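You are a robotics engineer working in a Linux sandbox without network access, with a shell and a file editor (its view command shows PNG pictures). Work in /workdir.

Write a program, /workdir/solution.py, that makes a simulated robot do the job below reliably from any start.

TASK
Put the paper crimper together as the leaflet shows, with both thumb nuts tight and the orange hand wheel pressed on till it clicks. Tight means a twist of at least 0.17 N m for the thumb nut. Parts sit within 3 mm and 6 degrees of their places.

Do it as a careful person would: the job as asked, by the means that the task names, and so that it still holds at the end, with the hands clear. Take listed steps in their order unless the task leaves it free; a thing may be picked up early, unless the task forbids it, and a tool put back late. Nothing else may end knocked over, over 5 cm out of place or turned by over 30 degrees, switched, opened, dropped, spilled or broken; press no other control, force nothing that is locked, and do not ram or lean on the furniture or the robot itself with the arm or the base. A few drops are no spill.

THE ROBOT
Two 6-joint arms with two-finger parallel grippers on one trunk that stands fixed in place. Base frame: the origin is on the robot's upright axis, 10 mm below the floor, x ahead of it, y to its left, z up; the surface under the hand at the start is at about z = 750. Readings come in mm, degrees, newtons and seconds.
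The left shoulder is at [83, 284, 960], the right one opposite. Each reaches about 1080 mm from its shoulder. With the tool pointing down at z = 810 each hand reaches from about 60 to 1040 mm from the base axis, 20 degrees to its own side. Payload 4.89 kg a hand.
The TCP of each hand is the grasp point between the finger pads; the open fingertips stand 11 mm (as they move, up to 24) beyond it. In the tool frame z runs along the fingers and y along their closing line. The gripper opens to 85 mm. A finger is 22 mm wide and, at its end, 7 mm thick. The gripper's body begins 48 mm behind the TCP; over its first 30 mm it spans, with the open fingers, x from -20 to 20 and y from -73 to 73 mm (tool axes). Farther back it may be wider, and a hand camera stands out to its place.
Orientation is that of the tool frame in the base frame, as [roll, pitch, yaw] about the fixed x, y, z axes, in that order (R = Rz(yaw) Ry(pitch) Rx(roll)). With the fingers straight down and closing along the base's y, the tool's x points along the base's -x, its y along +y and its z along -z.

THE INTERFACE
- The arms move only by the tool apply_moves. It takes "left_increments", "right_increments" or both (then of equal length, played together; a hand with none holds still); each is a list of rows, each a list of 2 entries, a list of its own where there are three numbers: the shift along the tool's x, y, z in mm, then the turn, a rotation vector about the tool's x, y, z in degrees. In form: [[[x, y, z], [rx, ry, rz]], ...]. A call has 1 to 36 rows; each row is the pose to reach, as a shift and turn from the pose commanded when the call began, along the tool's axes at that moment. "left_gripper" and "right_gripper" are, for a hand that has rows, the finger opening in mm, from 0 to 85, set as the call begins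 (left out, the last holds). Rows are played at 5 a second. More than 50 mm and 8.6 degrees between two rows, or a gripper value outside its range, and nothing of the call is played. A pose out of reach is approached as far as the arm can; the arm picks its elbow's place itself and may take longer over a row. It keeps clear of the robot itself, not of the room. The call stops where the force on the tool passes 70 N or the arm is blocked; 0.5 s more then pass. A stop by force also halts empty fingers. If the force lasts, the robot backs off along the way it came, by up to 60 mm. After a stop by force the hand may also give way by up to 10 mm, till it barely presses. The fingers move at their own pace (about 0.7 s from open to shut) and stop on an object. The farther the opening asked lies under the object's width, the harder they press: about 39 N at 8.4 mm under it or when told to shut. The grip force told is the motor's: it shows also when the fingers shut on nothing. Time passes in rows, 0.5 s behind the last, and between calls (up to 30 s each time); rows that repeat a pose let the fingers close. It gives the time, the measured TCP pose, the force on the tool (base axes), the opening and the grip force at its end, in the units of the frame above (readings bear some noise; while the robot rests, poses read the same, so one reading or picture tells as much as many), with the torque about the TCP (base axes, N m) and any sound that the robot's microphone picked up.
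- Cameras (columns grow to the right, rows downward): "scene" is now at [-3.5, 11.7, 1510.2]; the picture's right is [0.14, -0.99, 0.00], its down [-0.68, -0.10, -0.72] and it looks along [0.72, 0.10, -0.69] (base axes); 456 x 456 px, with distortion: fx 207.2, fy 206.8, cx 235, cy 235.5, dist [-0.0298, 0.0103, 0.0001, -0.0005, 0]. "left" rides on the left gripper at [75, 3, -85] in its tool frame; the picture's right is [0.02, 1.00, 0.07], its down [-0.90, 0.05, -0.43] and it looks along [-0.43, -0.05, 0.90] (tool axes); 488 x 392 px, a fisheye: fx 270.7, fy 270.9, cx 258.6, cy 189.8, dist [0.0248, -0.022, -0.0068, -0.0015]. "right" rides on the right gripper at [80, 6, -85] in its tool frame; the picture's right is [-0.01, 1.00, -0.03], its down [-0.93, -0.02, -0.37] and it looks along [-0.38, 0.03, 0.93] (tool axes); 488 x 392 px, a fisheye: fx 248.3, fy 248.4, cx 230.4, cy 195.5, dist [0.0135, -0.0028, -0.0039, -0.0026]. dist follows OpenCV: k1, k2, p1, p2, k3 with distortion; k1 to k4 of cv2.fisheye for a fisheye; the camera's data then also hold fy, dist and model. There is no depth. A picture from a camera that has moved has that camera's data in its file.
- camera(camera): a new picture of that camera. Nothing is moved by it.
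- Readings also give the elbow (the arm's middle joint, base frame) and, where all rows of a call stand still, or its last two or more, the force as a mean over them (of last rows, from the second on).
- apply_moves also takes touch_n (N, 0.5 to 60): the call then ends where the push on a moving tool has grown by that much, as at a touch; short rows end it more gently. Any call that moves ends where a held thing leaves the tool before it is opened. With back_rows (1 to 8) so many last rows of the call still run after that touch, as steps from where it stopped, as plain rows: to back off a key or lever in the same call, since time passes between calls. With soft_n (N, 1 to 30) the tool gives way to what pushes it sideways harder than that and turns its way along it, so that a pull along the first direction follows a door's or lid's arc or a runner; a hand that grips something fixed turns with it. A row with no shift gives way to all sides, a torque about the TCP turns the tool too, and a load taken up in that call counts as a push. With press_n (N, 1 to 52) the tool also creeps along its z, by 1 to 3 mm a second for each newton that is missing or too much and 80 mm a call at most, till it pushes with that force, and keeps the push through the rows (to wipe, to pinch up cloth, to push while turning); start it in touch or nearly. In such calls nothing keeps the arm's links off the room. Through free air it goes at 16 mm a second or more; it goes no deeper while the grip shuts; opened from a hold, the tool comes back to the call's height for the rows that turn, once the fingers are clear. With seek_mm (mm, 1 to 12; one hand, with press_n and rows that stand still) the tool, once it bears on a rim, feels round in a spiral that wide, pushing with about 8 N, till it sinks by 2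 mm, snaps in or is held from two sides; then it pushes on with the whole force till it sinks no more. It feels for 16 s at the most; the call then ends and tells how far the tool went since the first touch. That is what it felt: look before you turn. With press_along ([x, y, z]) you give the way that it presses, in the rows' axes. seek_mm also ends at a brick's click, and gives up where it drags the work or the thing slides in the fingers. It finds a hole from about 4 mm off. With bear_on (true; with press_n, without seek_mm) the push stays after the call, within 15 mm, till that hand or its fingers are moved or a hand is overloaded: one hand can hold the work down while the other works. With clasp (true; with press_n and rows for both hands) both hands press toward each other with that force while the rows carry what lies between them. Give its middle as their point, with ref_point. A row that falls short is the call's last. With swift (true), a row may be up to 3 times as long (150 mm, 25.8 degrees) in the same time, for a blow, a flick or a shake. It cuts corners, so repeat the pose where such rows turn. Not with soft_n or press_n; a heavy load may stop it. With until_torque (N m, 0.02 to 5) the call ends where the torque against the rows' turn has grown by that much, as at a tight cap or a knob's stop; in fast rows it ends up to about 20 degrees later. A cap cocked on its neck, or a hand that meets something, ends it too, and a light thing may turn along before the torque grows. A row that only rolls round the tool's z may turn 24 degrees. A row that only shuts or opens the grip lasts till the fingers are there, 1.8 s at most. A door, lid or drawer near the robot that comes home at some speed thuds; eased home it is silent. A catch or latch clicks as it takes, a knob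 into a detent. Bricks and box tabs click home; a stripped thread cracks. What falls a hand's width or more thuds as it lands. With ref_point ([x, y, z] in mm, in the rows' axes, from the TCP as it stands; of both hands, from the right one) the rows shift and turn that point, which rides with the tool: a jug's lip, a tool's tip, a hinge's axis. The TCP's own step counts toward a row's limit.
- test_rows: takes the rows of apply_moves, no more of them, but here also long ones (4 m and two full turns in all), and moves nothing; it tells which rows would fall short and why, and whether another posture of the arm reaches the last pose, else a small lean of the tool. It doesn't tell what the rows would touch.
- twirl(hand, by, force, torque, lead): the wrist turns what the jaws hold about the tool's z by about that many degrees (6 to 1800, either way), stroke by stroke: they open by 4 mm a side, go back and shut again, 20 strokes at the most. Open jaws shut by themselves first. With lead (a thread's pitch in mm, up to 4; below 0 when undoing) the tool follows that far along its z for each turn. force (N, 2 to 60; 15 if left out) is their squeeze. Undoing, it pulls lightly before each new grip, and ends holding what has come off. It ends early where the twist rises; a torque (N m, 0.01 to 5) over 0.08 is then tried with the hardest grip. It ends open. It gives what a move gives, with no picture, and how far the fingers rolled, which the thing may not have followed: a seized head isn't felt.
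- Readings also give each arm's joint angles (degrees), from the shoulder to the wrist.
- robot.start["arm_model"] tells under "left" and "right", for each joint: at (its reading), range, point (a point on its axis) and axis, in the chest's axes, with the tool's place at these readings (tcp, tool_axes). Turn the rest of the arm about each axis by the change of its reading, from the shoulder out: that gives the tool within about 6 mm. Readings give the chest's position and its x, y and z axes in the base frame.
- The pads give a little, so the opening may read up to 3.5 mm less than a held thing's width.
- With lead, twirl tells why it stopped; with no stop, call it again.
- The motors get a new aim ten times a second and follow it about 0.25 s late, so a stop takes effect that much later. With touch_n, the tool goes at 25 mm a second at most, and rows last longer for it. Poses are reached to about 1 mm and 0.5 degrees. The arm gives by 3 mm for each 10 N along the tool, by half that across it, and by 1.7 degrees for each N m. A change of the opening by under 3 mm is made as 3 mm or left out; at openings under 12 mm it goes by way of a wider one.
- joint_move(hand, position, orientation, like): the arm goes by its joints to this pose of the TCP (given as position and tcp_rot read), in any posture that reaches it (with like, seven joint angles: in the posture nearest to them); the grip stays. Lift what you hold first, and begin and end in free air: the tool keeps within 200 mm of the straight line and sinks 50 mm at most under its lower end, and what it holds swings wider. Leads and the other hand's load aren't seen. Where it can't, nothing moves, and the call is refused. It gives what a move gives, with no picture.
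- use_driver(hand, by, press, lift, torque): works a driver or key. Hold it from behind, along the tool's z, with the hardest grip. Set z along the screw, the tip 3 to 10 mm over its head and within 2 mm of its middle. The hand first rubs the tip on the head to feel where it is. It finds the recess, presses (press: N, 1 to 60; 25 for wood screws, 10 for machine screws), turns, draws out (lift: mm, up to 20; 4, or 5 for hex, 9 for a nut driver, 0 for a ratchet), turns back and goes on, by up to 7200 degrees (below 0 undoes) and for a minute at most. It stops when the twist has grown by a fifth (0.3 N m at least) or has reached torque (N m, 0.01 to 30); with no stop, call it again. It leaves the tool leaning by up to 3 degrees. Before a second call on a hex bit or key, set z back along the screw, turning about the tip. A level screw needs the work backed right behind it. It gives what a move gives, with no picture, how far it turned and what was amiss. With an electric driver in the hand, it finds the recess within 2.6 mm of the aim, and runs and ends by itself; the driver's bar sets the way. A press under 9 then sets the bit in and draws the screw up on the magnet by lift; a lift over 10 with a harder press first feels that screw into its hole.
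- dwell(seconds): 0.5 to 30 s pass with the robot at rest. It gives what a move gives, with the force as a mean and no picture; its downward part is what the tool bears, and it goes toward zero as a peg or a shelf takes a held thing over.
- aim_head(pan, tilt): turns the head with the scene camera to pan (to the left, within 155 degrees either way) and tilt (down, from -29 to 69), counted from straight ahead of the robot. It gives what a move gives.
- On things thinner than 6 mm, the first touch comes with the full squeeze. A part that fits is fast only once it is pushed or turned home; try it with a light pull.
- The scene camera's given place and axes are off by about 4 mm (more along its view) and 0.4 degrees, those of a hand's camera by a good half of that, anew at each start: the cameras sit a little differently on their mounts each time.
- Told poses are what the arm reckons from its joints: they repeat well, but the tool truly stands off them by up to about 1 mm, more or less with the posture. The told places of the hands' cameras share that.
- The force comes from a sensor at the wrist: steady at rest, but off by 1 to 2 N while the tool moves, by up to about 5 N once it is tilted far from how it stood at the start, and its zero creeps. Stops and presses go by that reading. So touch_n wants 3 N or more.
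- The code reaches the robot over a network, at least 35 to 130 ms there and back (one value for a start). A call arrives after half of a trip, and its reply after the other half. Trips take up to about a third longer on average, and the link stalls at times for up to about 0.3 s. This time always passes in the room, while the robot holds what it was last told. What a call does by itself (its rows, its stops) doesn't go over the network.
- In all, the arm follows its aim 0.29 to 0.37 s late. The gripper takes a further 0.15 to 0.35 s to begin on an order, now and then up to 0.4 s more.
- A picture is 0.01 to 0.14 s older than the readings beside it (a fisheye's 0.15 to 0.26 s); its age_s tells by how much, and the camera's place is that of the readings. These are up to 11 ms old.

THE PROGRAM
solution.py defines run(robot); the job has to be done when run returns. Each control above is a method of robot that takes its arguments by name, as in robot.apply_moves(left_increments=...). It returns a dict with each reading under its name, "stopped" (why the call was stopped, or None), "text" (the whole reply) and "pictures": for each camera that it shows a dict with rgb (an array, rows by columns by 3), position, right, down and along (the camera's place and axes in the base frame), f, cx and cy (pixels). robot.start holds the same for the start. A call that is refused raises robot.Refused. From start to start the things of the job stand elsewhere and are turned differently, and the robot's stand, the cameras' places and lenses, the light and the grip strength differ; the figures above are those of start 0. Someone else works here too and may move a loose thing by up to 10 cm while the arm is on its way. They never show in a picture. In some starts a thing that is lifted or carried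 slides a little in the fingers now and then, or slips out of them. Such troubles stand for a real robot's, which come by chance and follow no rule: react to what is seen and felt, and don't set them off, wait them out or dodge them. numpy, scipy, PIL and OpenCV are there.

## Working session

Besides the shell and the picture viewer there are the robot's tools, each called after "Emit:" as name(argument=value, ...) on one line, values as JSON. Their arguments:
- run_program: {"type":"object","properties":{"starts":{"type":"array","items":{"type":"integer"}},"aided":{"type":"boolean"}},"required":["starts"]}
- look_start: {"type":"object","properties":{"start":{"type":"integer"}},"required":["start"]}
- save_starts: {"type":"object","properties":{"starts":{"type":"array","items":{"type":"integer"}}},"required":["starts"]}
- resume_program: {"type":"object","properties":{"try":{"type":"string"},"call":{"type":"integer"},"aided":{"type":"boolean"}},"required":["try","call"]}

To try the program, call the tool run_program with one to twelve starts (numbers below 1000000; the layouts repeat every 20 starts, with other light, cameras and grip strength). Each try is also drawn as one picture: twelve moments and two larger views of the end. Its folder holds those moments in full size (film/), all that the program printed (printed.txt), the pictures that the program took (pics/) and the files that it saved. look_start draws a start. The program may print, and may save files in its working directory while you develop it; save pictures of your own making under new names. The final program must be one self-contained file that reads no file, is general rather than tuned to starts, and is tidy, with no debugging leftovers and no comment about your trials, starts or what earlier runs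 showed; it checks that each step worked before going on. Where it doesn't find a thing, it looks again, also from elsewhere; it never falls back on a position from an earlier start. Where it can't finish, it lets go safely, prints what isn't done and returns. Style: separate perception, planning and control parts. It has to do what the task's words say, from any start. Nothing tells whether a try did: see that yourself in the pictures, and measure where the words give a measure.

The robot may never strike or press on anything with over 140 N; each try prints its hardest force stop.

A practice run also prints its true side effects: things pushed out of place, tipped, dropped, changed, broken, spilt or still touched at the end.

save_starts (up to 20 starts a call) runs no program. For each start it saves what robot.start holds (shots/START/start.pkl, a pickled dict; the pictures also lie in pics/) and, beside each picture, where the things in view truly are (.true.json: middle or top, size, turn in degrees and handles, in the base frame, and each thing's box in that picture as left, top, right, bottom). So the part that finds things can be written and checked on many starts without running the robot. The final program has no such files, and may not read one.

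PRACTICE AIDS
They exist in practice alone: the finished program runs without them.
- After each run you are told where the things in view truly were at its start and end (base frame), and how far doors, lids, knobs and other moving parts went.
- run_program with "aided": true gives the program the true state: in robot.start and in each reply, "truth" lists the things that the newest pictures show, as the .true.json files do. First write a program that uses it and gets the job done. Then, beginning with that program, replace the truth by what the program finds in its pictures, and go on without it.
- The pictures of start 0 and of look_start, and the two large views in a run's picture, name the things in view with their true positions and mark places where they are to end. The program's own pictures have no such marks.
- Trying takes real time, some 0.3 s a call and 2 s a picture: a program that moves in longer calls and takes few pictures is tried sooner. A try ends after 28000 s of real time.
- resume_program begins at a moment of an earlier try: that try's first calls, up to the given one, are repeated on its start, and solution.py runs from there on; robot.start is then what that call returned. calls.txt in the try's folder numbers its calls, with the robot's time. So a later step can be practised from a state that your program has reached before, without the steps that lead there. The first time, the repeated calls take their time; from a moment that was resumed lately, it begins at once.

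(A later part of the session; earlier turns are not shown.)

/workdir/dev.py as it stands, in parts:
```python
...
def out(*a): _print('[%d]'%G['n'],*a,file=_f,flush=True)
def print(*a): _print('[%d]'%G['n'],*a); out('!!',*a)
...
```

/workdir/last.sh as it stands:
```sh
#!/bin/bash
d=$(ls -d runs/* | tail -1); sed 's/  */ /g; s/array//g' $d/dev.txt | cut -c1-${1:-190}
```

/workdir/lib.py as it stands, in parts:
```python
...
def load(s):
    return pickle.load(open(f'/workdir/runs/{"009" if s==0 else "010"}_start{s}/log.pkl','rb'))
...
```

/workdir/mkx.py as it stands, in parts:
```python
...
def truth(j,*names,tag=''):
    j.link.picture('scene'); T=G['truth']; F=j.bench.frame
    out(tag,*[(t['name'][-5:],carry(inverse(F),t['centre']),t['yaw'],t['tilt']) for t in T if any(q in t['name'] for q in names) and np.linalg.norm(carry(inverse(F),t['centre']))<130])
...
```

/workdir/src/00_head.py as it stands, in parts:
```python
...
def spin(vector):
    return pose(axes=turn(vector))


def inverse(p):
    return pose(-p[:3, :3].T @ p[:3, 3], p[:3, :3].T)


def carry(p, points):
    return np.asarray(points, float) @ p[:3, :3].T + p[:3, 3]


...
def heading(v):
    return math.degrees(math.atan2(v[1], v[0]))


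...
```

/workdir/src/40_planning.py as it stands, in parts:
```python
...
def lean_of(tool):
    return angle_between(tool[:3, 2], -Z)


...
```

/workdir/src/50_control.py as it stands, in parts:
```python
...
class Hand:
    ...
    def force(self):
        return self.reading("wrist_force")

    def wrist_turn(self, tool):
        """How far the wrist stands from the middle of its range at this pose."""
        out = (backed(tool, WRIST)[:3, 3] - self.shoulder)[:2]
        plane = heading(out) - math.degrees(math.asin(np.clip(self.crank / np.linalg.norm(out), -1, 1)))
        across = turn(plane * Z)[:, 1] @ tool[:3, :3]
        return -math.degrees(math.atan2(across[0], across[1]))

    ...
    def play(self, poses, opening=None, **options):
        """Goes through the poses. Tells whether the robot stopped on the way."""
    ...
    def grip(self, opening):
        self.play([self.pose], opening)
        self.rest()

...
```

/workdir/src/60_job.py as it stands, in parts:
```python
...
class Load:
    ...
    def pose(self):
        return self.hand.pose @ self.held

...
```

```bash
cd /workdir && cat src/20_vision.py dev.py mk.py mkx.py x1.py rep.sh seg.sh
```

```text
# ======================================================================================
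# Perception: pictures, and fitting shapes to their edges
# ======================================================================================

EDGE_WAYS = 8


def told_camera(picture):
    u, _, vt = np.linalg.svd(np.array([picture["right"], picture["down"], picture["along"]], float).T)
    return pose(picture["position"], u @ vt)


def sample(image, pixels, mode=cv2.INTER_LINEAR):
    """The image's values at a table (or a list) of pixel places."""
    table = np.float32(pixels if pixels.ndim == 3 else pixels[None])
    values = cv2.remap(image, table[..., 0], table[..., 1], mode, borderMode=cv2.BORDER_REPLICATE)
    return values if pixels.ndim == 3 else values[0]


class Picture:
    """A picture with its lens."""

    def __init__(self, data):
        self.rgb = np.asarray(data["rgb"], np.uint8)
        self.focal = np.array([data["f"], data.get("fy", data["f"])], float)
        self.centre = np.array([data["cx"], data["cy"]], float)
        self.dist = np.array(data.get("dist", [0] * 5), float)
        self.fisheye = data.get("model") == "fisheye"

    def project(self, points):
        """Pixel places of points given in the camera's axes."""
        radius = np.hypot(points[..., 0], points[..., 1]) + 1e-9
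        bent = np.arctan2(radius, points[..., 2])
        terms = self.dist
        if not self.fisheye:
            bent, terms = np.tan(np.minimum(bent, 1.3)), self.dist[[0, 1, 4]]
        bent = bent * np.polyval([*terms[::-1], 1], bent * bent)
        return points[..., :2] * (bent / radius)[..., None] * self.focal + self.centre

    def covers(self, pixels):
        inside = ((pixels > 4) & (pixels < np.array(self.rgb.shape[1::-1]) - 5)).all(-1)
        return inside & (np.linalg.norm((pixels - self.centre) / self.focal, axis=-1) < 0.98)

    def tints(self):
        """Each pixel's warmth, greenness and lightness."""
        logs = np.log(cv2.GaussianBlur(self.rgb.astype(np.float32), (0, 0), 1.0) + 6)
        return logs @ np.float32([[1, 0, -1], [-0.5, 1, -0.5], [1 / 3] * 3]).T

    def edges(self):
        return Edges(self.rgb)


class Edges:
    """A picture's edges, with changes of colour stressed against those of brightness."""

    def __init__(self, rgb):
        image = cv2.GaussianBlur(rgb.astype(np.float32) / 255, (0, 0), 0.7)
        grey = (image @ np.float32([0.3, 0.55, 0.15]))[..., None]
        self.image = grey + 1.5 * (image - grey)
        self.level = cv2.blur(image.mean(2), (7, 7)) + 0.05

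    def maps(self):
        """For each of some directions, how clearly an edge with that normal passes near each pixel (0 to 255)."""
        du, dv = (cv2.Sobel(self.image, -1, *order) / 8 for order in ((1, 0), (0, 1)))
        slopes = [np.linalg.norm(du * math.cos(a) + dv * math.sin(a), axis=2) / self.level
                  for a in np.arange(EDGE_WAYS) * np.pi / EDGE_WAYS]
        maps = []
        for i, slope in enumerate(slopes):
            across = slopes[i - EDGE_WAYS // 2]
            clear = np.maximum(slope - 1.5 * across - 0.015, 0) / (slope + 0.06)
            maps.append(cv2.GaussianBlur(clear, (0, 0), 0.9))
        return np.uint8(np.array(maps) * 255)

    def find(self, pixels, normals, radius):
        """How far along each normal the likeliest edge lies, and how clear it is (0 to 1)."""
        steps = np.arange(-radius - 1, radius + 1.01, 0.5)
        line = pixels[:, None] + steps[None, :, None] * normals[:, None]
        sideways = (normals[:, ::-1] * (-1, 1))[:, None]
        profile = sum(sample(self.image, line + k * sideways, cv2.INTER_CUBIC) for k in (-1, 0, 1)) / 3
        slope = np.linalg.norm(profile[:, 2:] - profile[:, :-2], axis=2) / sample(self.level, pixels)[:, None]
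        before, here, after, steps = slope[:, :-2], slope[:, 1:-1], slope[:, 2:], steps[2:-2]
        merit = ((here > before) & (here >= after)) * np.sqrt(here) * np.exp(-(steps / radius) ** 2)
        best = np.arange(len(merit)), merit.argmax(1)
        clarity = (merit[best] > 0) * np.clip((here[best] - 0.03) / 0.12, 0, 1)
        bend = np.minimum(before[best] - 2 * here[best] + after[best], -1e-9)
        return np.where(clarity > 0, steps[best[1]] + (before[best] - after[best]) / (4 * bend), 0), clarity


class View:
    """A picture, the pose that it was taken from, and the (shape, pose) of things known to block the sight."""

    def __init__(self, picture, camera, blockers=()):
        self.picture, self.camera, self.blockers = picture, camera, list(blockers)
        self.eye = camera[:3, 3]

    def project(self, points):
        return self.picture.project((points - self.eye) @ self.camera[:3, :3])

    def shows(self, points):
        seen = self.picture.covers(self.project(points))
        for shape, place in self.blockers:
            back = inverse(place)
            seen &= ~shape.hides(carry(back, self.eye), carry(back, points))
        return seen

    def tints(self, points):
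        return sample(self.picture.tints, self.project(points))

    def past(self, blockers):
        return View(self.picture, self.camera, self.blockers + list(blockers))

    def relative_to(self, origin):
        back = inverse(origin)
        return View(self.picture, back @ self.camera, [(shape, back @ place) for shape, place in self.blockers])

    def slopes(self, points):
        """How many pixels each point's image moves for a millimetre along each axis."""
        return (self.project(points[..., None, :] + 0.01 * np.eye(3)) - self.project(points)[..., None, :]) * 100


class Outline:
    """Where a view should show the edges of a shape at a pose."""

    def __init__(self, view, shape, place):
        self.view, self.edges = view, view.picture.edges
        points, ways, facing = shape.edges(carry(inverse(place), view.eye))
        points, ways = carry(place, points[facing]), ways[facing] @ place[:3, :3].T
        seen = view.shows(points)
        self.share = float(seen.mean()) if len(seen) else 0.0
        self.points, self.ways = points[seen], ways[seen]
        self.pixels = view.project(self.points)
        along = view.project(self.points + 0.1 * self.ways) - self.pixels
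        self.normals = unit(along)[:, ::-1] * (1, -1)
        self.lengths = np.linalg.norm(np.cross(self.ways, unit(self.points - view.eye)), axis=1)

    def __len__(self):
        return len(self.points)

    def measure(self, radius):
        """For each point: pixels moved across its edge per mm along each axis, pixels to go, and a weight."""
        offsets, clarity = self.edges.find(self.pixels, self.normals, radius)
        return np.einsum("nij,nj->ni", self.view.slopes(self.points), self.normals), offsets, clarity * self.lengths


def rigid_columns(points, slopes, origin):
    """How edge offsets change with a shift along, and a turn about, the axes of a pose."""
    axes = origin[:3, :3]
    return np.hstack([slopes @ axes, np.radians(np.cross(points - origin[:3, 3], slopes)) @ axes])


def robust_step(columns, offsets, weights, radius, so_far, spread):
    """The change of parameters that best explains the offsets, stray edges aside, within a prior spread."""
    prior = 1 / np.square(spread)
    step = np.zeros(len(prior))
    for width in (1.0, 0.7, 0.5, 0.4, 0.4):
        trust = weights / (1 + ((offsets - columns @ step) / (width * radius)) ** 2) ** 2
        step = np.linalg.solve(columns.T @ (columns * trust[:, None]) + np.diag(prior),
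                               columns.T @ (trust * offsets) - prior * so_far)
    return step


def refine(shape, views, start, spread, radii=(3, 3, 2, 2, 1.5)):
    """The pose near the start whose edges fit the views; spread is the likely shift and turn along each axis."""
    place, total = start, np.zeros(6)
    for radius in radii:
        outlines = [o for o in (Outline(view, shape, place) for view in views) if len(o)]
        if not outlines:
            break
        slopes, offsets, weights = (np.concatenate(c) for c in zip(*(o.measure(radius) for o in outlines)))
        columns = rigid_columns(np.vstack([o.points for o in outlines]), slopes, pose(place[:3, 3]))
        step = robust_step(columns, offsets, weights, radius, total, spread)
        place, total = moved(place, step[:3], step[3:]), total + step
    return place


class Fit:
    """How well the views bear out a pose: support is the share of its edges found, evidence grows with their number."""

    def __init__(self, shape, views, place):
        found = expected = 0.0
        for view in views:
            outline = Outline(view, shape, place)
            if len(outline):
                offsets, clarity = outline.edges.find(outline.pixels, outline.normals, 2)
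                found += (np.sqrt(clarity) * np.exp(-(offsets / 1.2) ** 2)) @ outline.lengths
                expected += outline.lengths.sum()
        self.pose, self.support, self.evidence = place, found / max(expected, 20), found - 0.45 * expected


def match(shape, views, trials, spread, keep=3):
    """The best fit among trials, each of them some axes and a cluster of places."""
    ranked = []
    for axes, places in trials:
        middle, scores, expected = places.mean(0), np.zeros(len(places)), 20.0
        for view in views:
            outline = Outline(view, shape, pose(middle, axes))
            maps = outline.edges.maps
            pixels = outline.pixels[:, None] + (places - middle) @ view.slopes(outline.points)
            columns, rows = np.clip(np.rint(pixels).astype(int), 0, np.array(maps.shape[:0:-1]) - 1).T
            ways = np.rint(np.arctan2(*outline.normals.T[::-1]) / np.pi * EDGE_WAYS).astype(int) % EDGE_WAYS
            scores += maps[ways, rows, columns] @ outline.lengths
            expected += outline.lengths.sum()
        ranked.append((scores.max() / expected, pose(places[scores.argmax()], axes)))
    ranked.sort(key=lambda entry: -entry[0])
    fits = [Fit(shape, views, refine(shape, views, place, spread)) for _, place in ranked[:keep]]
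    return max(fits, key=lambda fit: fit.evidence)


class Calibration:
    """The frame's pose, the kit's scale, each camera's mount error and each arm's offset, fitted together."""

    def __init__(self, frame, scale):
        self.frame, self.scale = frame, scale
        self.mounts, self.offsets = np.zeros((2, 6)), np.zeros((2, 3))
        self.views, self.touches = [], {}

    def mount_error(self, arm):
        return pose(self.mounts[arm, :3], turn(self.mounts[arm, 3:]))

    def corrected(self, arm, view):
        return View(view.picture, moved(view.camera @ self.mount_error(arm), self.offsets[arm]), view.blockers)

    def fit(self, radii):
        """Uses views (arm, uncorrected view) and touches (arm: told height of the pedestal's top)."""
        spread = np.r_[[30] * 4, 0.05, np.tile([2, 2, 2, 0.3, 0.3, 0.3], 2), [0.7] * 6]
        for radius in radii:
            shape = frame_shape().scaled(self.scale)
            rows = [self._edge_rows(arm, self.corrected(arm, view), shape, radius) for arm, view in self.views]
            rows += [self._touch_row(arm, height) for arm, height in self.touches.items()]
            so_far = np.r_[np.zeros(5), self.mounts.ravel(), self.offsets.ravel()]
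            step = robust_step(*(np.concatenate(c) for c in zip(*rows)), radius, so_far, spread)
            self.frame = moved(self.frame, step[:3], step[3] * Z)
            self.scale *= 1 + step[4]
            self.mounts += step[5:17].reshape(2, 6)
            self.offsets += step[17:].reshape(2, 3)

    def supports(self):
        shape = frame_shape().scaled(self.scale)
        return [Fit(shape, [self.corrected(arm, view)], self.frame).support for arm, view in self.views]

    def _edge_rows(self, arm, view, shape, radius):
        outline = Outline(view, shape, self.frame)
        columns = np.zeros((len(outline), 23))
        if not len(outline):
            return columns, np.zeros(0), np.zeros(0)
        slopes, offsets, weights = outline.measure(radius)
        columns[:, :4] = rigid_columns(outline.points, slopes, pose(self.frame[:3, 3]))[:, [0, 1, 2, 5]]
        columns[:, 4] = (slopes * (outline.points - self.frame[:3, 3])).sum(1)
        columns[:, 5 + 6 * arm:11 + 6 * arm] = -rigid_columns(outline.points, slopes, view.camera)
        columns[:, 17 + 3 * arm:20 + 3 * arm] = -slopes
        return columns, offsets, weights

    def _touch_row(self, arm, height):
        columns = np.zeros((1, 23))
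        columns[0, [2, 4, 19 + 3 * arm]] = 1, PEDESTAL_TOP * self.scale, -1
        miss = height + self.offsets[arm, 2] - self.frame[2, 3] - PEDESTAL_TOP * self.scale
        return 0.1 * columns, np.array([0.1 * miss]), np.array([3e5])


import pickle,time,traceback
np.set_printoptions(precision=1,suppress=True,linewidth=200)
_f=open('dev.txt','w'); _print=print; G=dict(n=0,views=[],t=0)
def out(*a): _print('[%d]'%G['n'],*a,file=_f,flush=True)
def print(*a): _print('[%d]'%G['n'],*a); out('!!',*a)
def extra(o): return [l for l in o['text'].split('\n') if not l.startswith(('left_','right_','chest','head pan','t:','stops so far')) and 'joints allow' not in l and 'changed by as much' not in l]
_do=Link.do
def do(self,action,**kw):
    G['n']+=1; r=_do(self,action,**kw); ex=extra(self.readings)
    if ex: out('  ',action,self.readings['t'],ex)
    return r
Link.do=do
_pic=Link.picture
def picture(self,c):
    G['n']+=1; r=self.robot.camera(camera=c); G['truth']=r.get('truth'); return r['pictures'][c]
Link.picture=picture
_look=Hand.look
def look(self):
    v=_look(self); j=G['job']; b=j.bench
    G['views'].append(dict(n=G['n'],arm=self.arm,pic={q:getattr(v.picture,q) for q in('rgb','focal','centre','dist','fisheye')},camera=v.camera,tool=self.pose,w=self.opening,state=state(j),truth=G['truth'],joints=self.reading('joint angles'))); return v
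Hand.look=look
def state(j):
    b=j.bench
    return dict(board=b.board,frame=b.frame,scale=b.scale,loose=[(p.kind.name,p.pose) for p in b.loose],fitted=[(k.name,[s is x for x in k.seats].index(True)) for k,s in b.fitted],load=j.load and (j.load.hand.arm,j.load.kind.name,j.load.held,j.load.width),hands=[{q:getattr(h,q) for q in('arm','name','side','shoulder','crank','offset','mount_error','mount')} for h in j.hands])
def dpose(a,b): return '%s %s'%(b[:3,3]-a[:3,3],turn_vector(b[:3,:3]@a[:3,:3].T))
def log(what,*a):
    if what=='check':
        p,f,n=a
        if min(f.support,n.support)<.58 or gap(f.pose,p.pose)[0]>2: out('  check',p.kind.name,p.place,'sup %.2f %.2f'%(f.support,n.support),dpose(p.pose,f.pose))
    elif what=='seek':
        k,seed,th,f=a
        if f.support>.45: out('  seek',k.name,f.pose[:3,3],int(th),'sup %.2f tilt %.0f'%(f.support,angle_between(f.pose[:3,2],Z)))
    elif what=='frame': b,f=a; out('  frame',carry(inverse(b.frame),f.pose[:3,3])[:2],'%.1f sup %.2f'%(turn_vector(f.pose[:3,:3]@b.frame[:3,:3].T)[2],f.support))
    elif what=='seated':
        if a[0].name!=PLATE or a[5]==1 or a[1].support<.7 or a[4]>1.5: out('  seated',a[0].name,'sup %.2f'%a[1].support,dpose(a[3],inverse(a[2])@a[1].pose),'%.1f'%a[4])
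    elif what=='held': out('  held',a[0].kind.name,dpose(a[2],a[1].pose),'sup %.2f w %.1f'%(a[1].support,a[0].hand.opening))
    elif what=='cal': out('cal',a[1].frame[:3,3],'%.4f'%a[1].scale,a[1].mounts.ravel(),a[1].offsets[0],carry(inverse(a[1].frame),a[0].bench.board[:3,3]))
    elif what=='take': j,h,p=a; out('TAKE',p.part.kind.name,h.name,p.part.place,'lean %.0f'%lean_of(p.tool),'hold',inverse(p.grip.tool)[:3,3],'open %.0f w %.1f/%.1f'%(p.opening,h.opening,p.grip.width),'err',carry(inverse(p.tool),h.pose[:3,3]),'LAY' if p.goal is not None else '')
    elif what=='insert': out('  insert',a[0].load.kind.name,a[1],'short %.1f'%a[2],a[0].load.hand.force)
    elif what=='reach':
        G['n']+=1
        if 'short' in a[1]: out('  unreachable',a[0][:3,3],backed(a[0],242)[:3,3],a[1][28:90])
    elif what=='bed':
        if a[3]>2.2: out('  bed',a[0].name,dpose(a[1],a[2]),'%.1f'%a[3])
    elif what=='press': out('  press',a[0].right.force@a[0].bench.frame[:3,:3],a[0].left.force@a[0].bench.frame[:3,:3])
    else: out('  ',what,*['%.2f'%x if isinstance(x,float) else x for x in a])
_att=Job.attempt
def attempt(self,kind):
    G.setdefault('states',{})[G['n']]=state(self); out('ATTEMPT',kind.name,'t',self.link.readings['t'],'cpu %.0f'%time.process_time()); return _att(self,kind)
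Job.attempt=attempt
_init=Job.__init__
def restore(self,st,link):
    self.link=link; self.hands=[]
    for d in st['hands']:
        h=Hand.__new__(Hand); h.__dict__.update(d); h.link=link; h.way_out=None; self.hands.append(h)
    self.left,self.right=self.hands
    b=self.bench=Bench(st['board'],st['frame'],st['scale']); K={k.name:k for k in b.kinds}
    b.loose=[Part(K[n],p) for n,p in st['loose']]; b.fitted=[(K[n],K[n].seats[i]) for n,i in st['fitted']]
    self.planner=Planner(b); self.load=None
    self.take_stock=lambda: None
def init(self,robot):
    G['job']=self
    if 'resume' in G:
        Hand.__init__=lambda *a: None
        _init(self,robot); restore(self,G['resume'],self.link)
    else: _init(self,robot)
Job.__init__=init
_run=run
def run(robot):
    try: _run(robot)
    finally: pickle.dump(dict(views=G['views'],states=G.get('states')),open('log.pkl','wb'))
#!/usr/bin/env python
"""mk.py [run call]: build solution.py; with run/call embed the job state for resume_program"""
import sys,glob,pickle,base64
src=''.join(open(f).read() for f in sorted(glob.glob('src/*.py')))+open('dev.py').read()
if len(sys.argv)>2:
    d=glob.glob('runs/%s*'%sys.argv[1])[0]
    st=pickle.load(open(d+'/log.pkl','rb'))['states']; n=int(sys.argv[2]); print(d,sorted(st))
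    src+='\nG["resume"]=pickle.loads(__import__("base64").b64decode(%r)); G["n"]=%d\n'%(base64.b64encode(pickle.dumps(st[n])),n)
open('solution.py','w').write(src)
compile(src,'solution.py','exec')
#!/usr/bin/env python
"""mkx.py experiment.py run call [run call ...]: build solution.py with an experiment that starts from the view state nearest before call"""
import sys,glob,pickle,base64
src=''.join(open(f).read() for f in sorted(glob.glob('src/*.py')))+open('dev.py').read()
sts=[]
for r,n in zip(sys.argv[2::2],map(int,sys.argv[3::2])):
    d=glob.glob('runs/%s*'%r)[0]
    D=pickle.load(open(d+'/log.pkl','rb'))
    t=float([l for l in open(d+'/calls.txt') if l.split()[0]==str(n)][0].split()[1])
    sts.append((t,n,r,D['states'][n] if n in D['states'] else [v for v in D['views'] if v['n']<=n][-1]['state']))
src+='''
STS=pickle.loads(__import__("base64").b64decode(%r))
def begin(robot):
    t,n,r,st=min(STS,key=lambda s:abs(s[0]-robot.start['t'])); G['resume']=st; G['n']=n; G['run']=r
    j=Job(robot)
    if st['load']:
        a,name,held,w=st['load']; j.load=Load(j.hands[a],[k for k in j.bench.kinds if k.name==name][0],held); j.load.width=w
    return j
def truth(j,*names,tag=''):
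    j.link.picture('scene'); T=G['truth']; F=j.bench.frame
    out(tag,*[(t['name'][-5:],carry(inverse(F),t['centre']),t['yaw'],t['tilt']) for t in T if any(q in t['name'] for q in names) and np.linalg.norm(carry(inverse(F),t['centre']))<130])
'''%base64.b64encode(pickle.dumps(sts))+open(sys.argv[1]).read()+'''
def run(robot):
    try: experiment(begin(robot))
    finally: pickle.dump(dict(views=G['views'],states=G.get('states')),open('log.pkl','wb'))
'''
open('solution.py','w').write(src); compile(src,'s','exec')
def experiment(j):
    h=j.right; o=j.left; F=j.bench.frame; k=j.bench.scale
    def rep(tag):
        out(tag,'tcp',carry(inverse(F),h.pose[:3,3]),'wr %.0f'%h.wrist_turn(h.pose),'lean %.1f'%lean_of(h.pose),'w',h.opening,'F',h.force@F[:3,:3],'oF',o.force@F[:3,:3],'otcp',carry(inverse(F),o.pose[:3,3]))
        truth(j,'plate','nut','frame')
    for by in (1800,1800):
        j.link.do('twirl',hand='right',by=by,lead=0.8,torque=0.06); rep('tw'); out(h.reading('joint angles'))
        h.look(); o.look()
#!/bin/bash
# short report of runs matching prefix
for d in runs/$1*; do echo "=== $d $(stat -c %y $d/dev.txt | cut -c12-19)"; grep -v " cal \|  seek\|  held\|  press \|heard: snap\|ATTEMPT\|  check\|twirl\|unreachable\|first touch" $d/dev.txt | python3 -c "
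import sys,re
for l in sys.stdin:
    l=l.rstrip(); f=lambda p: float(re.search(p,l).group(1))
    if ' frame [' in l:
        v=[abs(float(x)) for x in re.findall(r'-?\d+\.\d*',l.split('frame')[1])]
        if max(v[:3])<1.3 and v[3]>.62: continue
    elif 'seated' in l:
        v=[abs(float(x)) for x in re.findall(r'-?\d+\.\d*',l.split('sup')[1])]
        if v[0]>.65 and max(v[1:4])<1.7 and max(v[4:7])<3 and v[7]<1.8: continue
    elif 'stands' in l:
        a,b=map(float,l.split()[-2:])
        if a>.5 and a>.75*b: continue
    elif ' lies ' in l:
        if float(l.split()[2])>.56: continue
    elif 'TAKE' in l:
        if 'LAY' not in l and ('wheel' in l or f(r'lean (\d+)')<5): continue
    elif 'insert' in l and '(0, 0)' in l:
        if f(r'short (-?[0-9.]+)')<(7 if 'nut' in l or 'wheel' in l else 1.65): continue
    print(re.sub(r'  +',' ',l)[:150])
"; done
#!/bin/bash
cut -c1-${4:-140} runs/$1/dev.txt | awk -F'[][]' "(\$2>=$2 && \$2<=$3)" | sed 's/  */ /g'
```

```bash
cd /workdir && ls -t runs | head -8; for d in $(ls -t runs | head -2); do echo == $d; cut -c1-420 runs/$d/dev.txt | head -30; done
```

```text
033_start19
032_start19
031_start19
031_start10
031_start11
031_start16
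031_start8
031_start14
== 033_start19
[518]    twirl 1075.3 ['stopped: the force on the tool passed its limit at 70 N (the readings are from after the stop); the commanded pose is now the measured one', 'fingers rolled: 390.0', 'strokes: 3']
[518] tw tcp [-53.8  16.7 113. ] wr 5 lean 0.9 w 32.5 F [ 0.5 -0.2  1.2] oF [ 0.8 -0.7 -0.5] otcp [  0.1 -55.4  85. ]
[519]  ('plate', array([ 17.9, -12.6,  48.4]), -68.0, 0) ('b nut', array([59.9, 32.7, 88.4]), -25.0, 0) ('b nut', array([-56.6,  23.6,  93.4]), 179.0, 0) ('frame', array([ 6.1, 15.9, 46.4]), -66.0, 0)
[519] [ 30.   26.4   0.  100.7 127.4  89.2  -5. ]
[522]    twirl 1143.9 ['fingers rolled: 1050.0', 'strokes: 7']
[522] tw tcp [-56.5  23.7 112. ] wr -148 lean 1.0 w 32.5 F [0.5 0.1 0.6] oF [ 0.5 -0.8 -0.9] otcp [  0.6 -55.6  87.8]
[523]  ('plate', array([ 16.9, -11.6,  48.4]), -67.0, 0) ('b nut', array([57.9, 33.8, 88.4]), -24.0, 0) ('b nut', array([-57.7,  22.6,  90.4]), -140.0, 0) ('frame', array([ 5.1, 16. , 46.4]), -65.0, 0)
[523] [ 30.2  27.2   0.   99.9 128.1  90.  148.1]
== 032_start19
[517] start tcp [-55.4  16.6 114.5] wr 62 lean 0.1 w 26.4 F [0.1 0.5 0.8] oF [-0.9 -0.5 19.7] otcp [ -3.8 -55.7  70.9]
[518]  ('plate', array([  0.5, -44.9,  48.4]), -88.0, 0) ('b nut', array([ 55.7, -18.2,  88.4]), -57.0, 0) ('b nut', array([-55. ,  15.5,  94.4]), -155.0, 0) ('frame', array([  0.8, -13.9,  46.4]), -88.0, 0)
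[518] [ 30.5  26.6   0.  100.1 126.8  90.  -62.1] [ 47.3  42.3   0.  124.8 215.9 113.2  19.2]
[521]    twirl 1060.3 ['fingers rolled: 100.0', 'strokes: 2']
[521] tw tcp [-54.4  15.8 114.2] wr -38 lean 0.6 w 32.5 F [ 0.6 -0.   1.3] oF [-0.8 -0.4 19.6] otcp [ -3.7 -55.7  70.9]
[522]  ('plate', array([  0.5, -44.9,  48.4]), -88.0, 0) ('b nut', array([ 55.7, -18.2,  88.4]), -57.0, 0) ('b nut', array([-55. ,  15.5,  94.4]), 105.0, 0) ('frame', array([  0.8, -13.9,  46.4]), -88.0, 0)
[525]    twirl 1069.2 ['fingers rolled: 100.0', 'strokes: 2']
[525] tw tcp [-54.9  16.2 114.3] wr -138 lean 0.4 w 32.5 F [ 0.6 -0.   0.5] oF [-0.6 -0.8 19.4] otcp [ -3.7 -55.7  70.9]
[526]  ('plate', array([  0.5, -44.9,  48.4]), -88.0, 0) ('b nut', array([ 55.7, -18.2,  88.4]), -57.0, 0) ('b nut', array([-55. ,  15.5,  93.4]), 5.0, 0) ('frame', array([  0.8, -13.9,  46.4]), -88.0, 0)
[529]    twirl 1092.0 ['fingers rolled: 100.0', 'strokes: 2']
[529] tw tcp [-54.2  15.8 113.9] wr -118 lean 0.2 w 32.9 F [ 1.1 -0.   0.9] oF [-0.  -0.6 19.9] otcp [ -3.6 -55.8  70.9]
[530]  ('plate', array([  0.5, -44.9,  48.4]), -88.0, 0) ('b nut', array([ 56.7, -18.2,  88.4]), -57.0, 0) ('b nut', array([-55. ,  15.5,  93.4]), -95.0, 0) ('frame', array([  0.8, -13.9,  46.4]), -88.0, 0)
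[533]    twirl 1114.6 ['fingers rolled: 100.0', 'strokes: 3']
[533] tw tcp [-54.6  15.6 113.9] wr -99 lean 0.8 w 34.8 F [0.6 0.2 0.7] oF [ 0.2 -0.4 19.6] otcp [ -3.5 -55.8  70.9]
[534]  ('plate', array([  0.5, -44.9,  48.4]), -88.0, 0) ('b nut', array([ 56.7, -18.2,  88.4]), -57.0, 0) ('b nut', array([-55. ,  15.5,  93.4]), 165.0, 0) ('frame', array([  0.8, -13.9,  46.4]), -88.0, 0)
[537]    twirl 1130.5 ['fingers rolled: 100.0', 'strokes: 2']
[537] tw tcp [-53.9  15.5 113.9] wr -138 lean 0.9 w 34.8 F [0.3 0.1 0.6] oF [ 0.2 -1.1 20.2] otcp [ -3.4 -55.8  70.9]
[538]  ('plate', array([  0.5, -44.9,  48.4]), -88.0, 0) ('b nut', array([ 56.7, -18.2,  88.4]), -57.0, 0) ('b nut', array([-55. ,  15.5,  93.4]), 65.0, 0) ('frame', array([  0.8, -13.9,  46.4]), -88.0, 0)
```

```bash
cd /workdir && for s in 8 10 11 16 19; do echo == $s; grep -h "twirl\|twist\|TAKE thumb" runs/031_start$s/dev.txt | cut -c1-260 | head -14; done
```

```text
== 8
[465] TAKE thumb nut right [ 467.5 -232.7  750.6] lean 0 hold [ 0.   0.  20.8] open 38 w 24.1/23.8 err [ 0.3 -0.3 -0.4] 
[491]    twirl 883.6 ['fingers rolled: 1120.0', 'strokes: 7']
[492]    twirl 946.6 ['fingers rolled: 900.0', 'strokes: 6']
[493]    twirl 981.2 ['fingers rolled: 203.0', 'strokes: 4', 'stopped: the twist at the wrist rose to the torque asked for']
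[507]    twist 4 [0.17, 0.15, 0.16, 0.25, 0.26, 0.3, 0.35, 0.27] [23, 22, 23, 23, 23, 23, 25, 25]
[524] TAKE thumb nut right [ 510.6 -214.2  750.6] lean 0 hold [ 0.   0.  20.8] open 38 w 24.1/23.8 err [ 0.6 -0.2  0.1] 
[546]    twirl 1122.8 ['fingers rolled: 1110.0', 'strokes: 7']
[547]    twirl 1186.1 ['fingers rolled: 900.0', 'strokes: 6']
[548]    twirl 1221.7 ['fingers rolled: 202.0', 'strokes: 4', 'stopped: the twist at the wrist rose to the torque asked for']
[564]    twist 4 [0.05, -0.02, -0.07, 0.01, 0.16, 0.24, 0.26, 0.29, 0.31, 0.34] [29, 27, 25, 24, 23, 24, 23, 24, 24, 26]
== 10
[383] TAKE thumb nut left [509.5  48.9 755.3] lean 0 hold [ 0.   0.  20.8] open 38 w 23.7/23.8 err [ 0.1  0.2 -0.2] 
[407]    twirl 769.5 ['fingers rolled: 990.0', 'strokes: 7']
[408]    twirl 836.5 ['fingers rolled: 900.0', 'strokes: 6']
[409]    twirl 899.5 ['fingers rolled: 640.0', 'strokes: 6', 'stopped: the twist at the wrist rose to the torque asked for']
[428]    twist 4 [-0.01, 0.13, 0.03, 0.23, 0.09, 0.15, 0.14, 0.23, 0.35, 0.11, 0.33, 0.31, 0.46] [48, 48, 47, 48, 47, 47, 46, 46, 44, 42, 41, 40, 40]
[445] TAKE thumb nut right [ 564.3 -177.5  755.3] lean 0 hold [ 0.   0.  20.8] open 38 w 22.7/23.8 err [0.2 0.7 0.3] 
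[477]    twirl 1078.0 ['fingers rolled: 1130.0', 'strokes: 7']
[478]    twirl 1145.6 ['fingers rolled: 900.0', 'strokes: 6']
[479]    twirl 1196.6 ['fingers rolled: 460.0', 'strokes: 5', 'stopped: the twist at the wrist rose to the torque asked for']
[493]    twist 4 [0.0, -0.04, 0.07, 0.1, 0.02, 0.38, 0.17, 0.44] [48, 49, 48, 49, 48, 48, 49, 48]
== 11
[391] TAKE thumb nut left [394.1 114.5 764.7] lean 0 hold [ 0.   0.  20.7] open 38 w 23.9/24.3 err [-0.1  0.   0. ] 
[415]    twirl 772.2 ['fingers rolled: 980.0', 'strokes: 6']
[416]    twirl 836.9 ['fingers rolled: 900.0', 'strokes: 6']
[417]    twirl 897.7 ['fingers rolled: 638.0', 'strokes: 6', 'stopped: the twist at the wrist rose to the torque asked for']
[445]    twist 4 [0.05, 0.13, 0.13, 0.19, 0.15, 0.15, 0.09, 0.11, 0.14, 0.08, 0.06, 0.05, 0.0, 0.0, -0.03, -0.06, 0.06, 0.19, 0.21, 0.19, 0.17, 0.16] [18, 18, 18, 18, 19, 20, 20, 21, 21, 21, 21, 20, 20, 19, 18, 18, 17, 17, 18, 19, 20, 20]
[475]    twist 5.50 [-0.05, -0.06, 0.13, 0.17, 0.18, 0.19, 0.2, 0.18, 0.12, 0.1, 0.09, 0.08, 0.03, 0.01, -0.02, -0.04, -0.06, 0.08, 0.2, 0.2, 0.19, 0.19] [18, 17, 17, 18, 18, 20, 20, 21, 21, 22, 21, 21, 21, 20, 20, 18, 18, 17, 17, 18, 19, 20]
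[490]    twist 8 [-0.07, -0.14, 0.02, 0.17, 0.24, 0.33, 0.37] [31, 30, 29, 29, 29, 29, 31]
[507] TAKE thumb nut left [400.9  71.9 764.7] lean 0 hold [ 0.   0.  20.7] open 38 w 24.3/24.3 err [0.1 0.4 0.3] 
[531]    twirl 1129.4 ['fingers rolled: 990.0', 'strokes: 7']
[532]    twirl 1195.1 ['fingers rolled: 900.0', 'strokes: 6']
[533]    twirl 1253.2 ['fingers rolled: 617.0', 'strokes: 6', 'stopped: the twist at the wrist rose to the torque asked for']
[561]    twist 4 [-0.03, 0.01, 0.0, 0.01, 0.03, 0.09, 0.18, 0.16, 0.14, 0.18, 0.11, 0.1, 0.09, 0.07, 0.06, -0.01, -0.04, -0.04, -0.06, -0.09, -0.12, 0.02] [19, 19, 19, 19, 19, 19, 18, 20, 20, 21, 19, 20, 21, 21, 21, 21, 20, 19, 18, 18, 17, 18]
[591]    twist 5.50 [0.08, 0.05, 0.0, -0.05, -0.07, -0.07, 0.11, 0.16, 0.22, 0.18, 0.14, 0.17, 0.13, 0.12, 0.13, 0.08, 0.0, 0.0, -0.03, -0.06, -0.06, 0.01] [24, 24, 24, 19, 18, 17, 17, 17, 18, 19, 20, 20, 21, 21, 22, 21, 21, 20, 20, 19, 17, 17]
[612]    twist 8 [0.11, 0.1, 0.04, -0.03, -0.04, -0.08, 0.06, 0.27, 0.27, 0.26, 0.31, 0.34, 0.4] [27, 26, 25, 31, 30, 29, 29, 29, 28, 29, 28, 29, 29]
== 16
[369] TAKE thumb nut right [ 509.9 -106.4  749.7] lean 0 hold [ 0.   0.  20.8] open 37 w 23.7/23.2 err [0.2 0.1 0. ] 
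[393]    twirl 706.5 ['fingers rolled: 1130.0', 'strokes: 7']
[394]    twirl 769.5 ['fingers rolled: 900.0', 'strokes: 6']
[395]    twirl 805.3 ['fingers rolled: 307.0', 'strokes: 4', 'stopped: the twist at the wrist rose to the torque asked for']
[407]    twist 4 [0.15, 0.13, 0.17, 0.31, 0.36, 0.34] [34, 35, 35, 34, 34, 35]
[424] TAKE thumb nut right [ 491.9 -275.7  749.7] lean 0 hold [ 0.   0.  20.8] open 37 w 23.7/23.2 err [-0.1 -0.3 -0.4] 
[448]    twirl 948.0 ['fingers rolled: 1120.0', 'strokes: 7']
[449]    twirl 1010.6 ['fingers rolled: 900.0', 'strokes: 6']
[450]    twirl 1046.2 ['fingers rolled: 307.0', 'strokes: 4', 'stopped: the twist at the wrist rose to the torque asked for']
[478]    twist 4 [-0.04, -0.08, 0.09, 0.08, 0.15, 0.13, 0.16, 0.2, 0.16, 0.1, 0.15, 0.18, 0.19, 0.19, 0.19, 0.24, 0.31, 0.26, 0.29, 0.26, 0.34, 0.32] [40, 38, 35, 35, 35, 35, 35, 35, 35, 35, 36, 35, 36, 36, 37, 37, 37, 38, 38, 39, 40, 42]
== 19
[378] TAKE thumb nut right [ 374.3 -231.8  756.1] lean 0 hold [ 0.   0.  20.8] open 37 w 22.8/22.8 err [ 0.3 -0.2  0.3] 
[402]    twirl 786.7 ['fingers rolled: 1120.0', 'strokes: 7']
[403]    twirl 849.9 ['fingers rolled: 900.0', 'strokes: 6']
[404]    twirl 875.4 ['fingers rolled: 114.0', 'strokes: 3', 'stopped: the twist at the wrist rose to the torque asked for']
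[432]    twist 4 [0.12, 0.17, 0.18, 0.12, 0.11, 0.08, -0.06, 0.01, -0.04, -0.03, -0.1, 0.14, 0.16, 0.23, 0.23, 0.25, 0.28, 0.23, 0.18, 0.17, 0.22, 0.17] [22, 21, 23, 22, 22, 23, 22, 21, 20, 19, 21, 21, 19, 20, 20, 20, 22, 22, 24, 24, 24, 24]
[462]    twist 5.50 [0.16, 0.23, 0.21, 0.26, 0.12, 0.25, 0.18, 0.17, 0.15, 0.15, 0.06, 0.04, -0.02, -0.02, -0.08, -0.02, 0.19, 0.3, 0.21, 0.21, 0.22, 0.18] [22, 22, 23, 25, 30, 31, 32, 31, 32, 31, 31, 31, 30, 29, 28, 22, 23, 24, 24, 25, 29, 30]
[475]    twist 8 [-0.06, 0.15, 0.26, 0.38, 0.3] [36, 35, 35, 36, 36]
[492] TAKE thumb nut right [ 412.4 -314.1  756.1] lean 0 hold [ 0.   0.  20.8] open 37 w 21.3/22.8 err [-0.7 -0.5  0.1] 
[518]    twirl 1058.5 ['stops so far: 1, the hardest at 70 N', 'stopped: the force on the tool passed its limit at 70 N (the readings are from after the stop); the commanded pose is now the measured one', 'fingers rolled: 129.0', 'strokes: 2']
[546]    twist 4 [0.01, 0.0, -0.01, 0.02, 0.01, 0.03, 0.01, 0.01, 0.01, 0.01, 0.04, 0.01, 0.03, 0.01, 0.03, 0.02, 0.01, 0.03, 0.03, 0.04, 0.03, 0.02] [20, 20, 20, 19, 20, 19, 19, 20, 20, 19, 19, 19, 19, 20, 20, 20, 20, 19, 19, 20, 19, 19]
[549]    twirl 1171.1 ['stops so far: 1, the hardest at 70 N', 'fingers rolled: 1030.0', 'strokes: 7']
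[550]    twirl 1234.5 ['stops so far: 1, the hardest at 70 N', 'fingers rolled: 900.0', 'strokes: 6']
[551]    twirl 1259.5 ['stops so far: 1, the hardest at 70 N', 'fingers rolled: 126.0', 'strokes: 3', 'stopped: the twist at the wrist rose to the torque asked for']
[576]    twist 4 [0.07, 0.09, 0.13, 0.07, 0.1, 0.07, 0.11, 0.05, 0.04, 0.01, -0.04, -0.09, 0.07, 0.12, 0.14, 0.15, 0.17, 0.16, 0.19, 0.19, 0.19, 0.17] [22, 22, 22, 23, 22, 22, 22, 22, 21, 20, 19, 22, 20, 20, 20, 20, 20, 21, 20, 20, 21, 21]
```

```bash
cd /workdir && cat > x1.py <<'EOF'
def experiment(j):
    h=j.right; o=j.left; F=j.bench.frame; k=j.bench.scale
    def rep(tag):
        out(tag,'tcp',carry(inverse(F),h.pose[:3,3]),'wr %.0f'%h.wrist_turn(h.pose),'cam %.0f'%heading(h.pose[:3,0]@F[:3,:3]),'lean %.1f'%lean_of(h.pose),'F',h.force@F[:3,:3],'oF',o.force@F[:3,:3],'otcp',carry(inverse(F),o.pose[:3,3]))
    h.grip(36); rep('open')
    for i in range(11):
        h.play([h.pose@spin(a*Z) for a in (5,10)]); rep('cw')
    truth(j,'plate','nut','frame')
    for i in range(3):
        h.play([h.pose@spin(a*Z) for a in np.arange(1,12)*-8.]); rep('ccw')
        h.play([h.pose@spin(a*Z)@pose(1.0*Z) for a in np.arange(1,12)*8.]); rep('cw')
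        truth(j,'plate','nut','frame')
EOF
python mkx.py x1.py 031_start19 517
```

```text
(no output)
```

Emit:
resume_program(try="031_start19", call=517, aided=true)

```text
start 19: the program ran to its end; ended at 1088 s after 23 calls; force stops 1, the hardest at 414 N; side effects: the hand isn't clear of crimper bridge; crimper nut1 was dropped, not set down; picture: runs/034_start19/film.png
truly, at the start (base frame, mm): brass bearing middle [388.0, 203.0, 756.0], turned -140.0 degrees; brass bearing middle [347.0, 73.0, 756.0], turned 136.0 degrees; white bearing middle [399.0, -149.0, 761.0], turned 94.0 degrees; white bearing middle [394.0, 10.0, 761.0], turned 12.0 degrees; black bearing middle [417.0, 73.0, 757.0], turned 165.0 degrees; black bearing middle [343.0, 282.0, 746.0], turned 147.0 degrees; long roller middle [493.0, 153.0, 765.0], turned 2.0 degrees; short roller middle [557.0, 163.0, 761.0], turned 155.0 degrees; crimper bridge middle [569.0, -253.0, 760.0], turned 103.0 degrees; feed plate middle [482.0, -229.0, 762.0], turned -91.0 degrees; hand wheel middle [482.0, -369.0, 750.0], turned -117.0 degrees; thumb nut middle [374.0, -231.0, 756.0], turned 159.0 degrees; thumb nut middle [412.0, -313.0, 756.0], turned 162.0 degrees; leaflet middle [743.0, -100.0, 872.0], turned -85.0 degrees; crimper frame middle [485.0, -53.0, 796.0], turned -88.0 degrees; blue project board middle [461.0, -54.0, 752.0], turned -88.0 degrees
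truly, at the end (base frame, mm): brass bearing middle [517.0, -1.0, 781.0], turned -55.0 degrees; brass bearing middle [581.0, -92.0, 781.0], turned 125.0 degrees; white bearing middle [581.0, -92.0, 798.0], turned 125.0 degrees; white bearing middle [517.0, -1.0, 798.0], turned 124.0 degrees; black bearing middle [517.0, -1.0, 817.0], turned -55.0 degrees; black bearing middle [581.0, -92.0, 817.0], turned 125.0 degrees; long roller middle [553.0, -52.0, 787.0], turned 35.0 degrees; short roller middle [549.0, -47.0, 809.0], turned 35.0 degrees; crimper bridge middle [549.0, -47.0, 828.0], turned -55.0 degrees; feed plate middle [513.0, -72.0, 798.0], turned -55.0 degrees; hand wheel middle [493.0, -383.0, 750.0], turned -142.0 degrees; thumb nut middle [567.0, -102.0, 838.0], turned -25.0 degrees; thumb nut middle [454.0, 46.0, 756.0], turned 30.0 degrees; blue project board middle [490.0, -66.0, 752.0], turned -87.0 degrees; crimper frame middle [538.0, -55.0, 796.0], turned -55.0 degrees; leaflet middle [744.0, -100.0, 872.0], turned -85.0 degrees
```

```bash
cd /workdir && ./last.sh | sed 's/  */ /g' | cut -c1-220
```

```text
[519] open tcp [-54.7 16.1 114.3] wr 62 cam 0 lean 0.5 F [-0.1 0.3 1.1] oF [-1.1 -0.5 19.4] otcp [ -3.8 -55.7 70.9]
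[520] cw tcp [-54.9 16.5 114.6] wr 52 cam -10 lean 0.5 F [0.1 0.4 0.8] oF [-0.7 -0.5 19.7] otcp [ -3.8 -55.7 70.9]
[521] cw tcp [-55.2 16.8 113.6] wr 42 cam -20 lean 0.5 F [0.7 0.1 1.2] oF [-1. -0.4 19.7] otcp [ -3.8 -55.7 70.9]
[522] apply_moves 1057.7 ['heard: thud', 'stopped in row 2 (left hand): the force on the tool passed its limit at 414 N (the readings are from after the stop); the commanded pose is now the 
[522] cw tcp [-55.4 17.5 113.9] wr 32 cam -30 lean 0.5 F [1. 0.5 0.4] oF [-0.2 -1.1 -0.6] otcp [ -0.4 -55.3 86. ]
[523] cw tcp [-55.4 17. 113.7] wr 22 cam -40 lean 0.5 F [0.8 0.1 0.8] oF [ 0.7 -0.9 -1.1] otcp [ -0.1 -55.4 87.2]
[524] cw tcp [-55.4 16.9 113.9] wr 12 cam -50 lean 0.5 F [0.5 0.2 1. ] oF [ 0.8 -0.9 -0.9] otcp [ -0.1 -55.4 87.2]
[525] cw tcp [-55.4 16.9 113.9] wr 3 cam -59 lean 0.5 F [0.2 0.6 0.9] oF [ 1. -0.8 -1.2] otcp [ -0.1 -55.4 87.2]
[526] cw tcp [-55.3 16.9 113.9] wr -8 cam -70 lean 0.5 F [ 0.1 -0. 1.3] oF [ 0.8 -0.7 -1.1] otcp [ -0.1 -55.4 87.2]
[527] cw tcp [-55.3 17. 114. ] wr -17 cam -79 lean 0.5 F [0.1 0.3 1.3] oF [ 1.2 -0.9 -0.8] otcp [ 0. -55.4 87.2]
[528] cw tcp [-55.4 17. 113.9] wr -28 cam -90 lean 0.4 F [0.2 0.4 0.9] oF [ 0.7 -0.9 -1.1] otcp [ -0.1 -55.4 87.2]
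[529] cw tcp [-55.4 17. 113.9] wr -38 cam -100 lean 0.4 F [0.2 0.1 0.7] oF [ 1.1 -0.9 -1.1] otcp [ -0.1 -55.4 87.2]
[530] cw tcp [-55.4 16.9 113.9] wr -48 cam -110 lean 0.5 F [0.6 0.3 0.7] oF [ 0.9 -0.4 -1.5] otcp [ -0.1 -55.4 87.2]
[531] ('plate', ([19. , 13.4, 48.4]), -55.0, 0) ('b nut', ([51.3, 66.1, 88.4]), -25.0, 0) ('b nut', ([-101.4, -40.6, 6.4]), 30.0, 180) ('frame', ([ 3.1, 39.1, 46.4]), -55.0, 0)
[532] ccw tcp [-55.4 17.1 114. ] wr 40 cam -22 lean 0.4 F [-0.4 0.5 1. ] oF [ 1. -0.8 -1.4] otcp [ -0.1 -55.4 87.2]
[533] cw tcp [-55.4 16.9 112.9] wr -48 cam -110 lean 0.4 F [ 0.6 -0.2 1. ] oF [ 0.9 -0.7 -0.9] otcp [ -0.1 -55.3 87.2]
[534] ('plate', ([19. , 13.4, 48.4]), -55.0, 0) ('b nut', ([51.3, 66.1, 88.4]), -25.0, 0) ('b nut', ([-101.4, -40.6, 6.4]), 30.0, 180) ('frame', ([ 3.1, 39.1, 46.4]), -55.0, 0)
[535] ccw tcp [-55.3 16.8 112.8] wr 40 cam -22 lean 0.5 F [ 0.1 -0.1 0.7] oF [ 0.8 -0.6 -0.8] otcp [ -0.1 -55.4 87.2]
[536] cw tcp [-55.2 17. 111.8] wr -48 cam -110 lean 0.7 F [0.4 0.2 1.1] oF [ 0.6 -0.8 -1. ] otcp [ -0.1 -55.4 87.2]
[537] ('plate', ([19. , 13.4, 48.4]), -55.0, 0) ('b nut', ([51.3, 66.1, 88.4]), -25.0, 0) ('b nut', ([-101.4, -40.6, 6.4]), 30.0, 180) ('frame', ([ 3.1, 39.1, 46.4]), -55.0, 0)
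[538] ccw tcp [-55.1 17.2 112.1] wr 40 cam -22 lean 0.7 F [ 0.4 -0. 0.8] oF [ 1.2 -0.8 -1.1] otcp [ 0. -55.4 87.2]
[539] cw tcp [-55.3 17. 110.9] wr -48 cam -110 lean 0.5 F [0.7 0.1 0.4] oF [ 1. -0.6 -1.2] otcp [ -0.1 -55.3 87.2]
[540] ('plate', ([19. , 13.4, 48.4]), -55.0, 0) ('b nut', ([51.3, 66.1, 88.4]), -25.0, 0) ('b nut', ([-101.4, -40.6, 6.4]), 30.0, 180) ('frame', ([ 3.1, 39.1, 46.4]), -55.0, 0)
```

```bash
cd /workdir && grep -n "" runs/034_start19/calls.txt | sed -n '500,526p' | cut -c1-200; ls runs/034_start19/film; grep "\[522\]" runs/034_start19/dev.txt | head -1; python - <<'EOF'
import pickle
s=pickle.load(open('shots/0/start.pkl','rb'))
print(s['arm_model']['left']['range'], s['arm_model']['left']['at'])
print(s['arm_model']['left']['point']);print(s['arm_model']['left']['axis']);print(s['arm_model']['left']['tcp'])
EOF
```

```text
500:500 1026.8 s apply_moves
501:501 1028.3 s apply_moves
502:502 1030.2 s apply_moves
503:503 1031.6 s apply_moves
504:504 1034.0 s apply_moves
505:505 1034.2 s camera
506:506 1035.8 s apply_moves
507:507 1037.3 s apply_moves
508:508 1038.7 s apply_moves
509:509 1040.4 s apply_moves
510:510 1041.7 s apply_moves
511:511 1043.0 s apply_moves
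512:512 1044.3 s apply_moves
513:513 1045.8 s apply_moves
514:514 1046.9 s dwell
515:515 1048.4 s apply_moves
516:516 1049.8 s apply_moves
517:517 1051.2 s apply_moves
518:518 1052.7 s apply_moves
519:519 1053.8 s dwell
520:520 1055.0 s apply_moves
521:521 1056.2 s apply_moves
522:522 1057.7 s apply_moves
523:523 1059.0 s apply_moves
524:524 1060.2 s apply_moves
525:525 1061.5 s apply_moves
526:526 1062.7 s apply_moves
00_1050s.png
01_1050s.png
02_1068s.png
03_1068s.png
04_1074s.png
05_1074s.png
06_1081s.png
07_1081s.png
08_1088s.png
09_1088s.png
10_1088s.png
11_1088s.png
[522]    apply_moves 1057.7 ['heard: thud', 'stopped in row 2 (left hand): the force on the tool passed its limit at 414 N (the readings are from after the stop); the commanded pose is now the measured one']
[[-170.0, 170.0], [-95.0, 112.0], [0.0, 0.0], [2.0, 164.0], [-66.0, 273.0], [-170.0, 170.0], [-175.0, 175.0]] [-9.55, -3.1, 0.0, 110.63, 107.57, 89.99, -9.51]
[[60.0, 420.0, 0.0], [82.9, 283.9, 0.0], [82.9, 283.9, 0.0], [38.5, 409.3, 424.4], [407.1, 471.3, 306.3], [428.2, 346.0, 306.3], [526.9, 362.6, 206.4]]
[[0.0, 0.0, -1.0], [-0.1659, 0.9861, 0.0], [0.0, 0.0, 0.0], [-0.1659, 0.9861, 0.0], [0.1659, -0.9861, 0.0], [0.9861, 0.1659, 0.0007], [-0.0007, 0.0001, 1.0]]
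[526.9, 362.6, 64.3]
```

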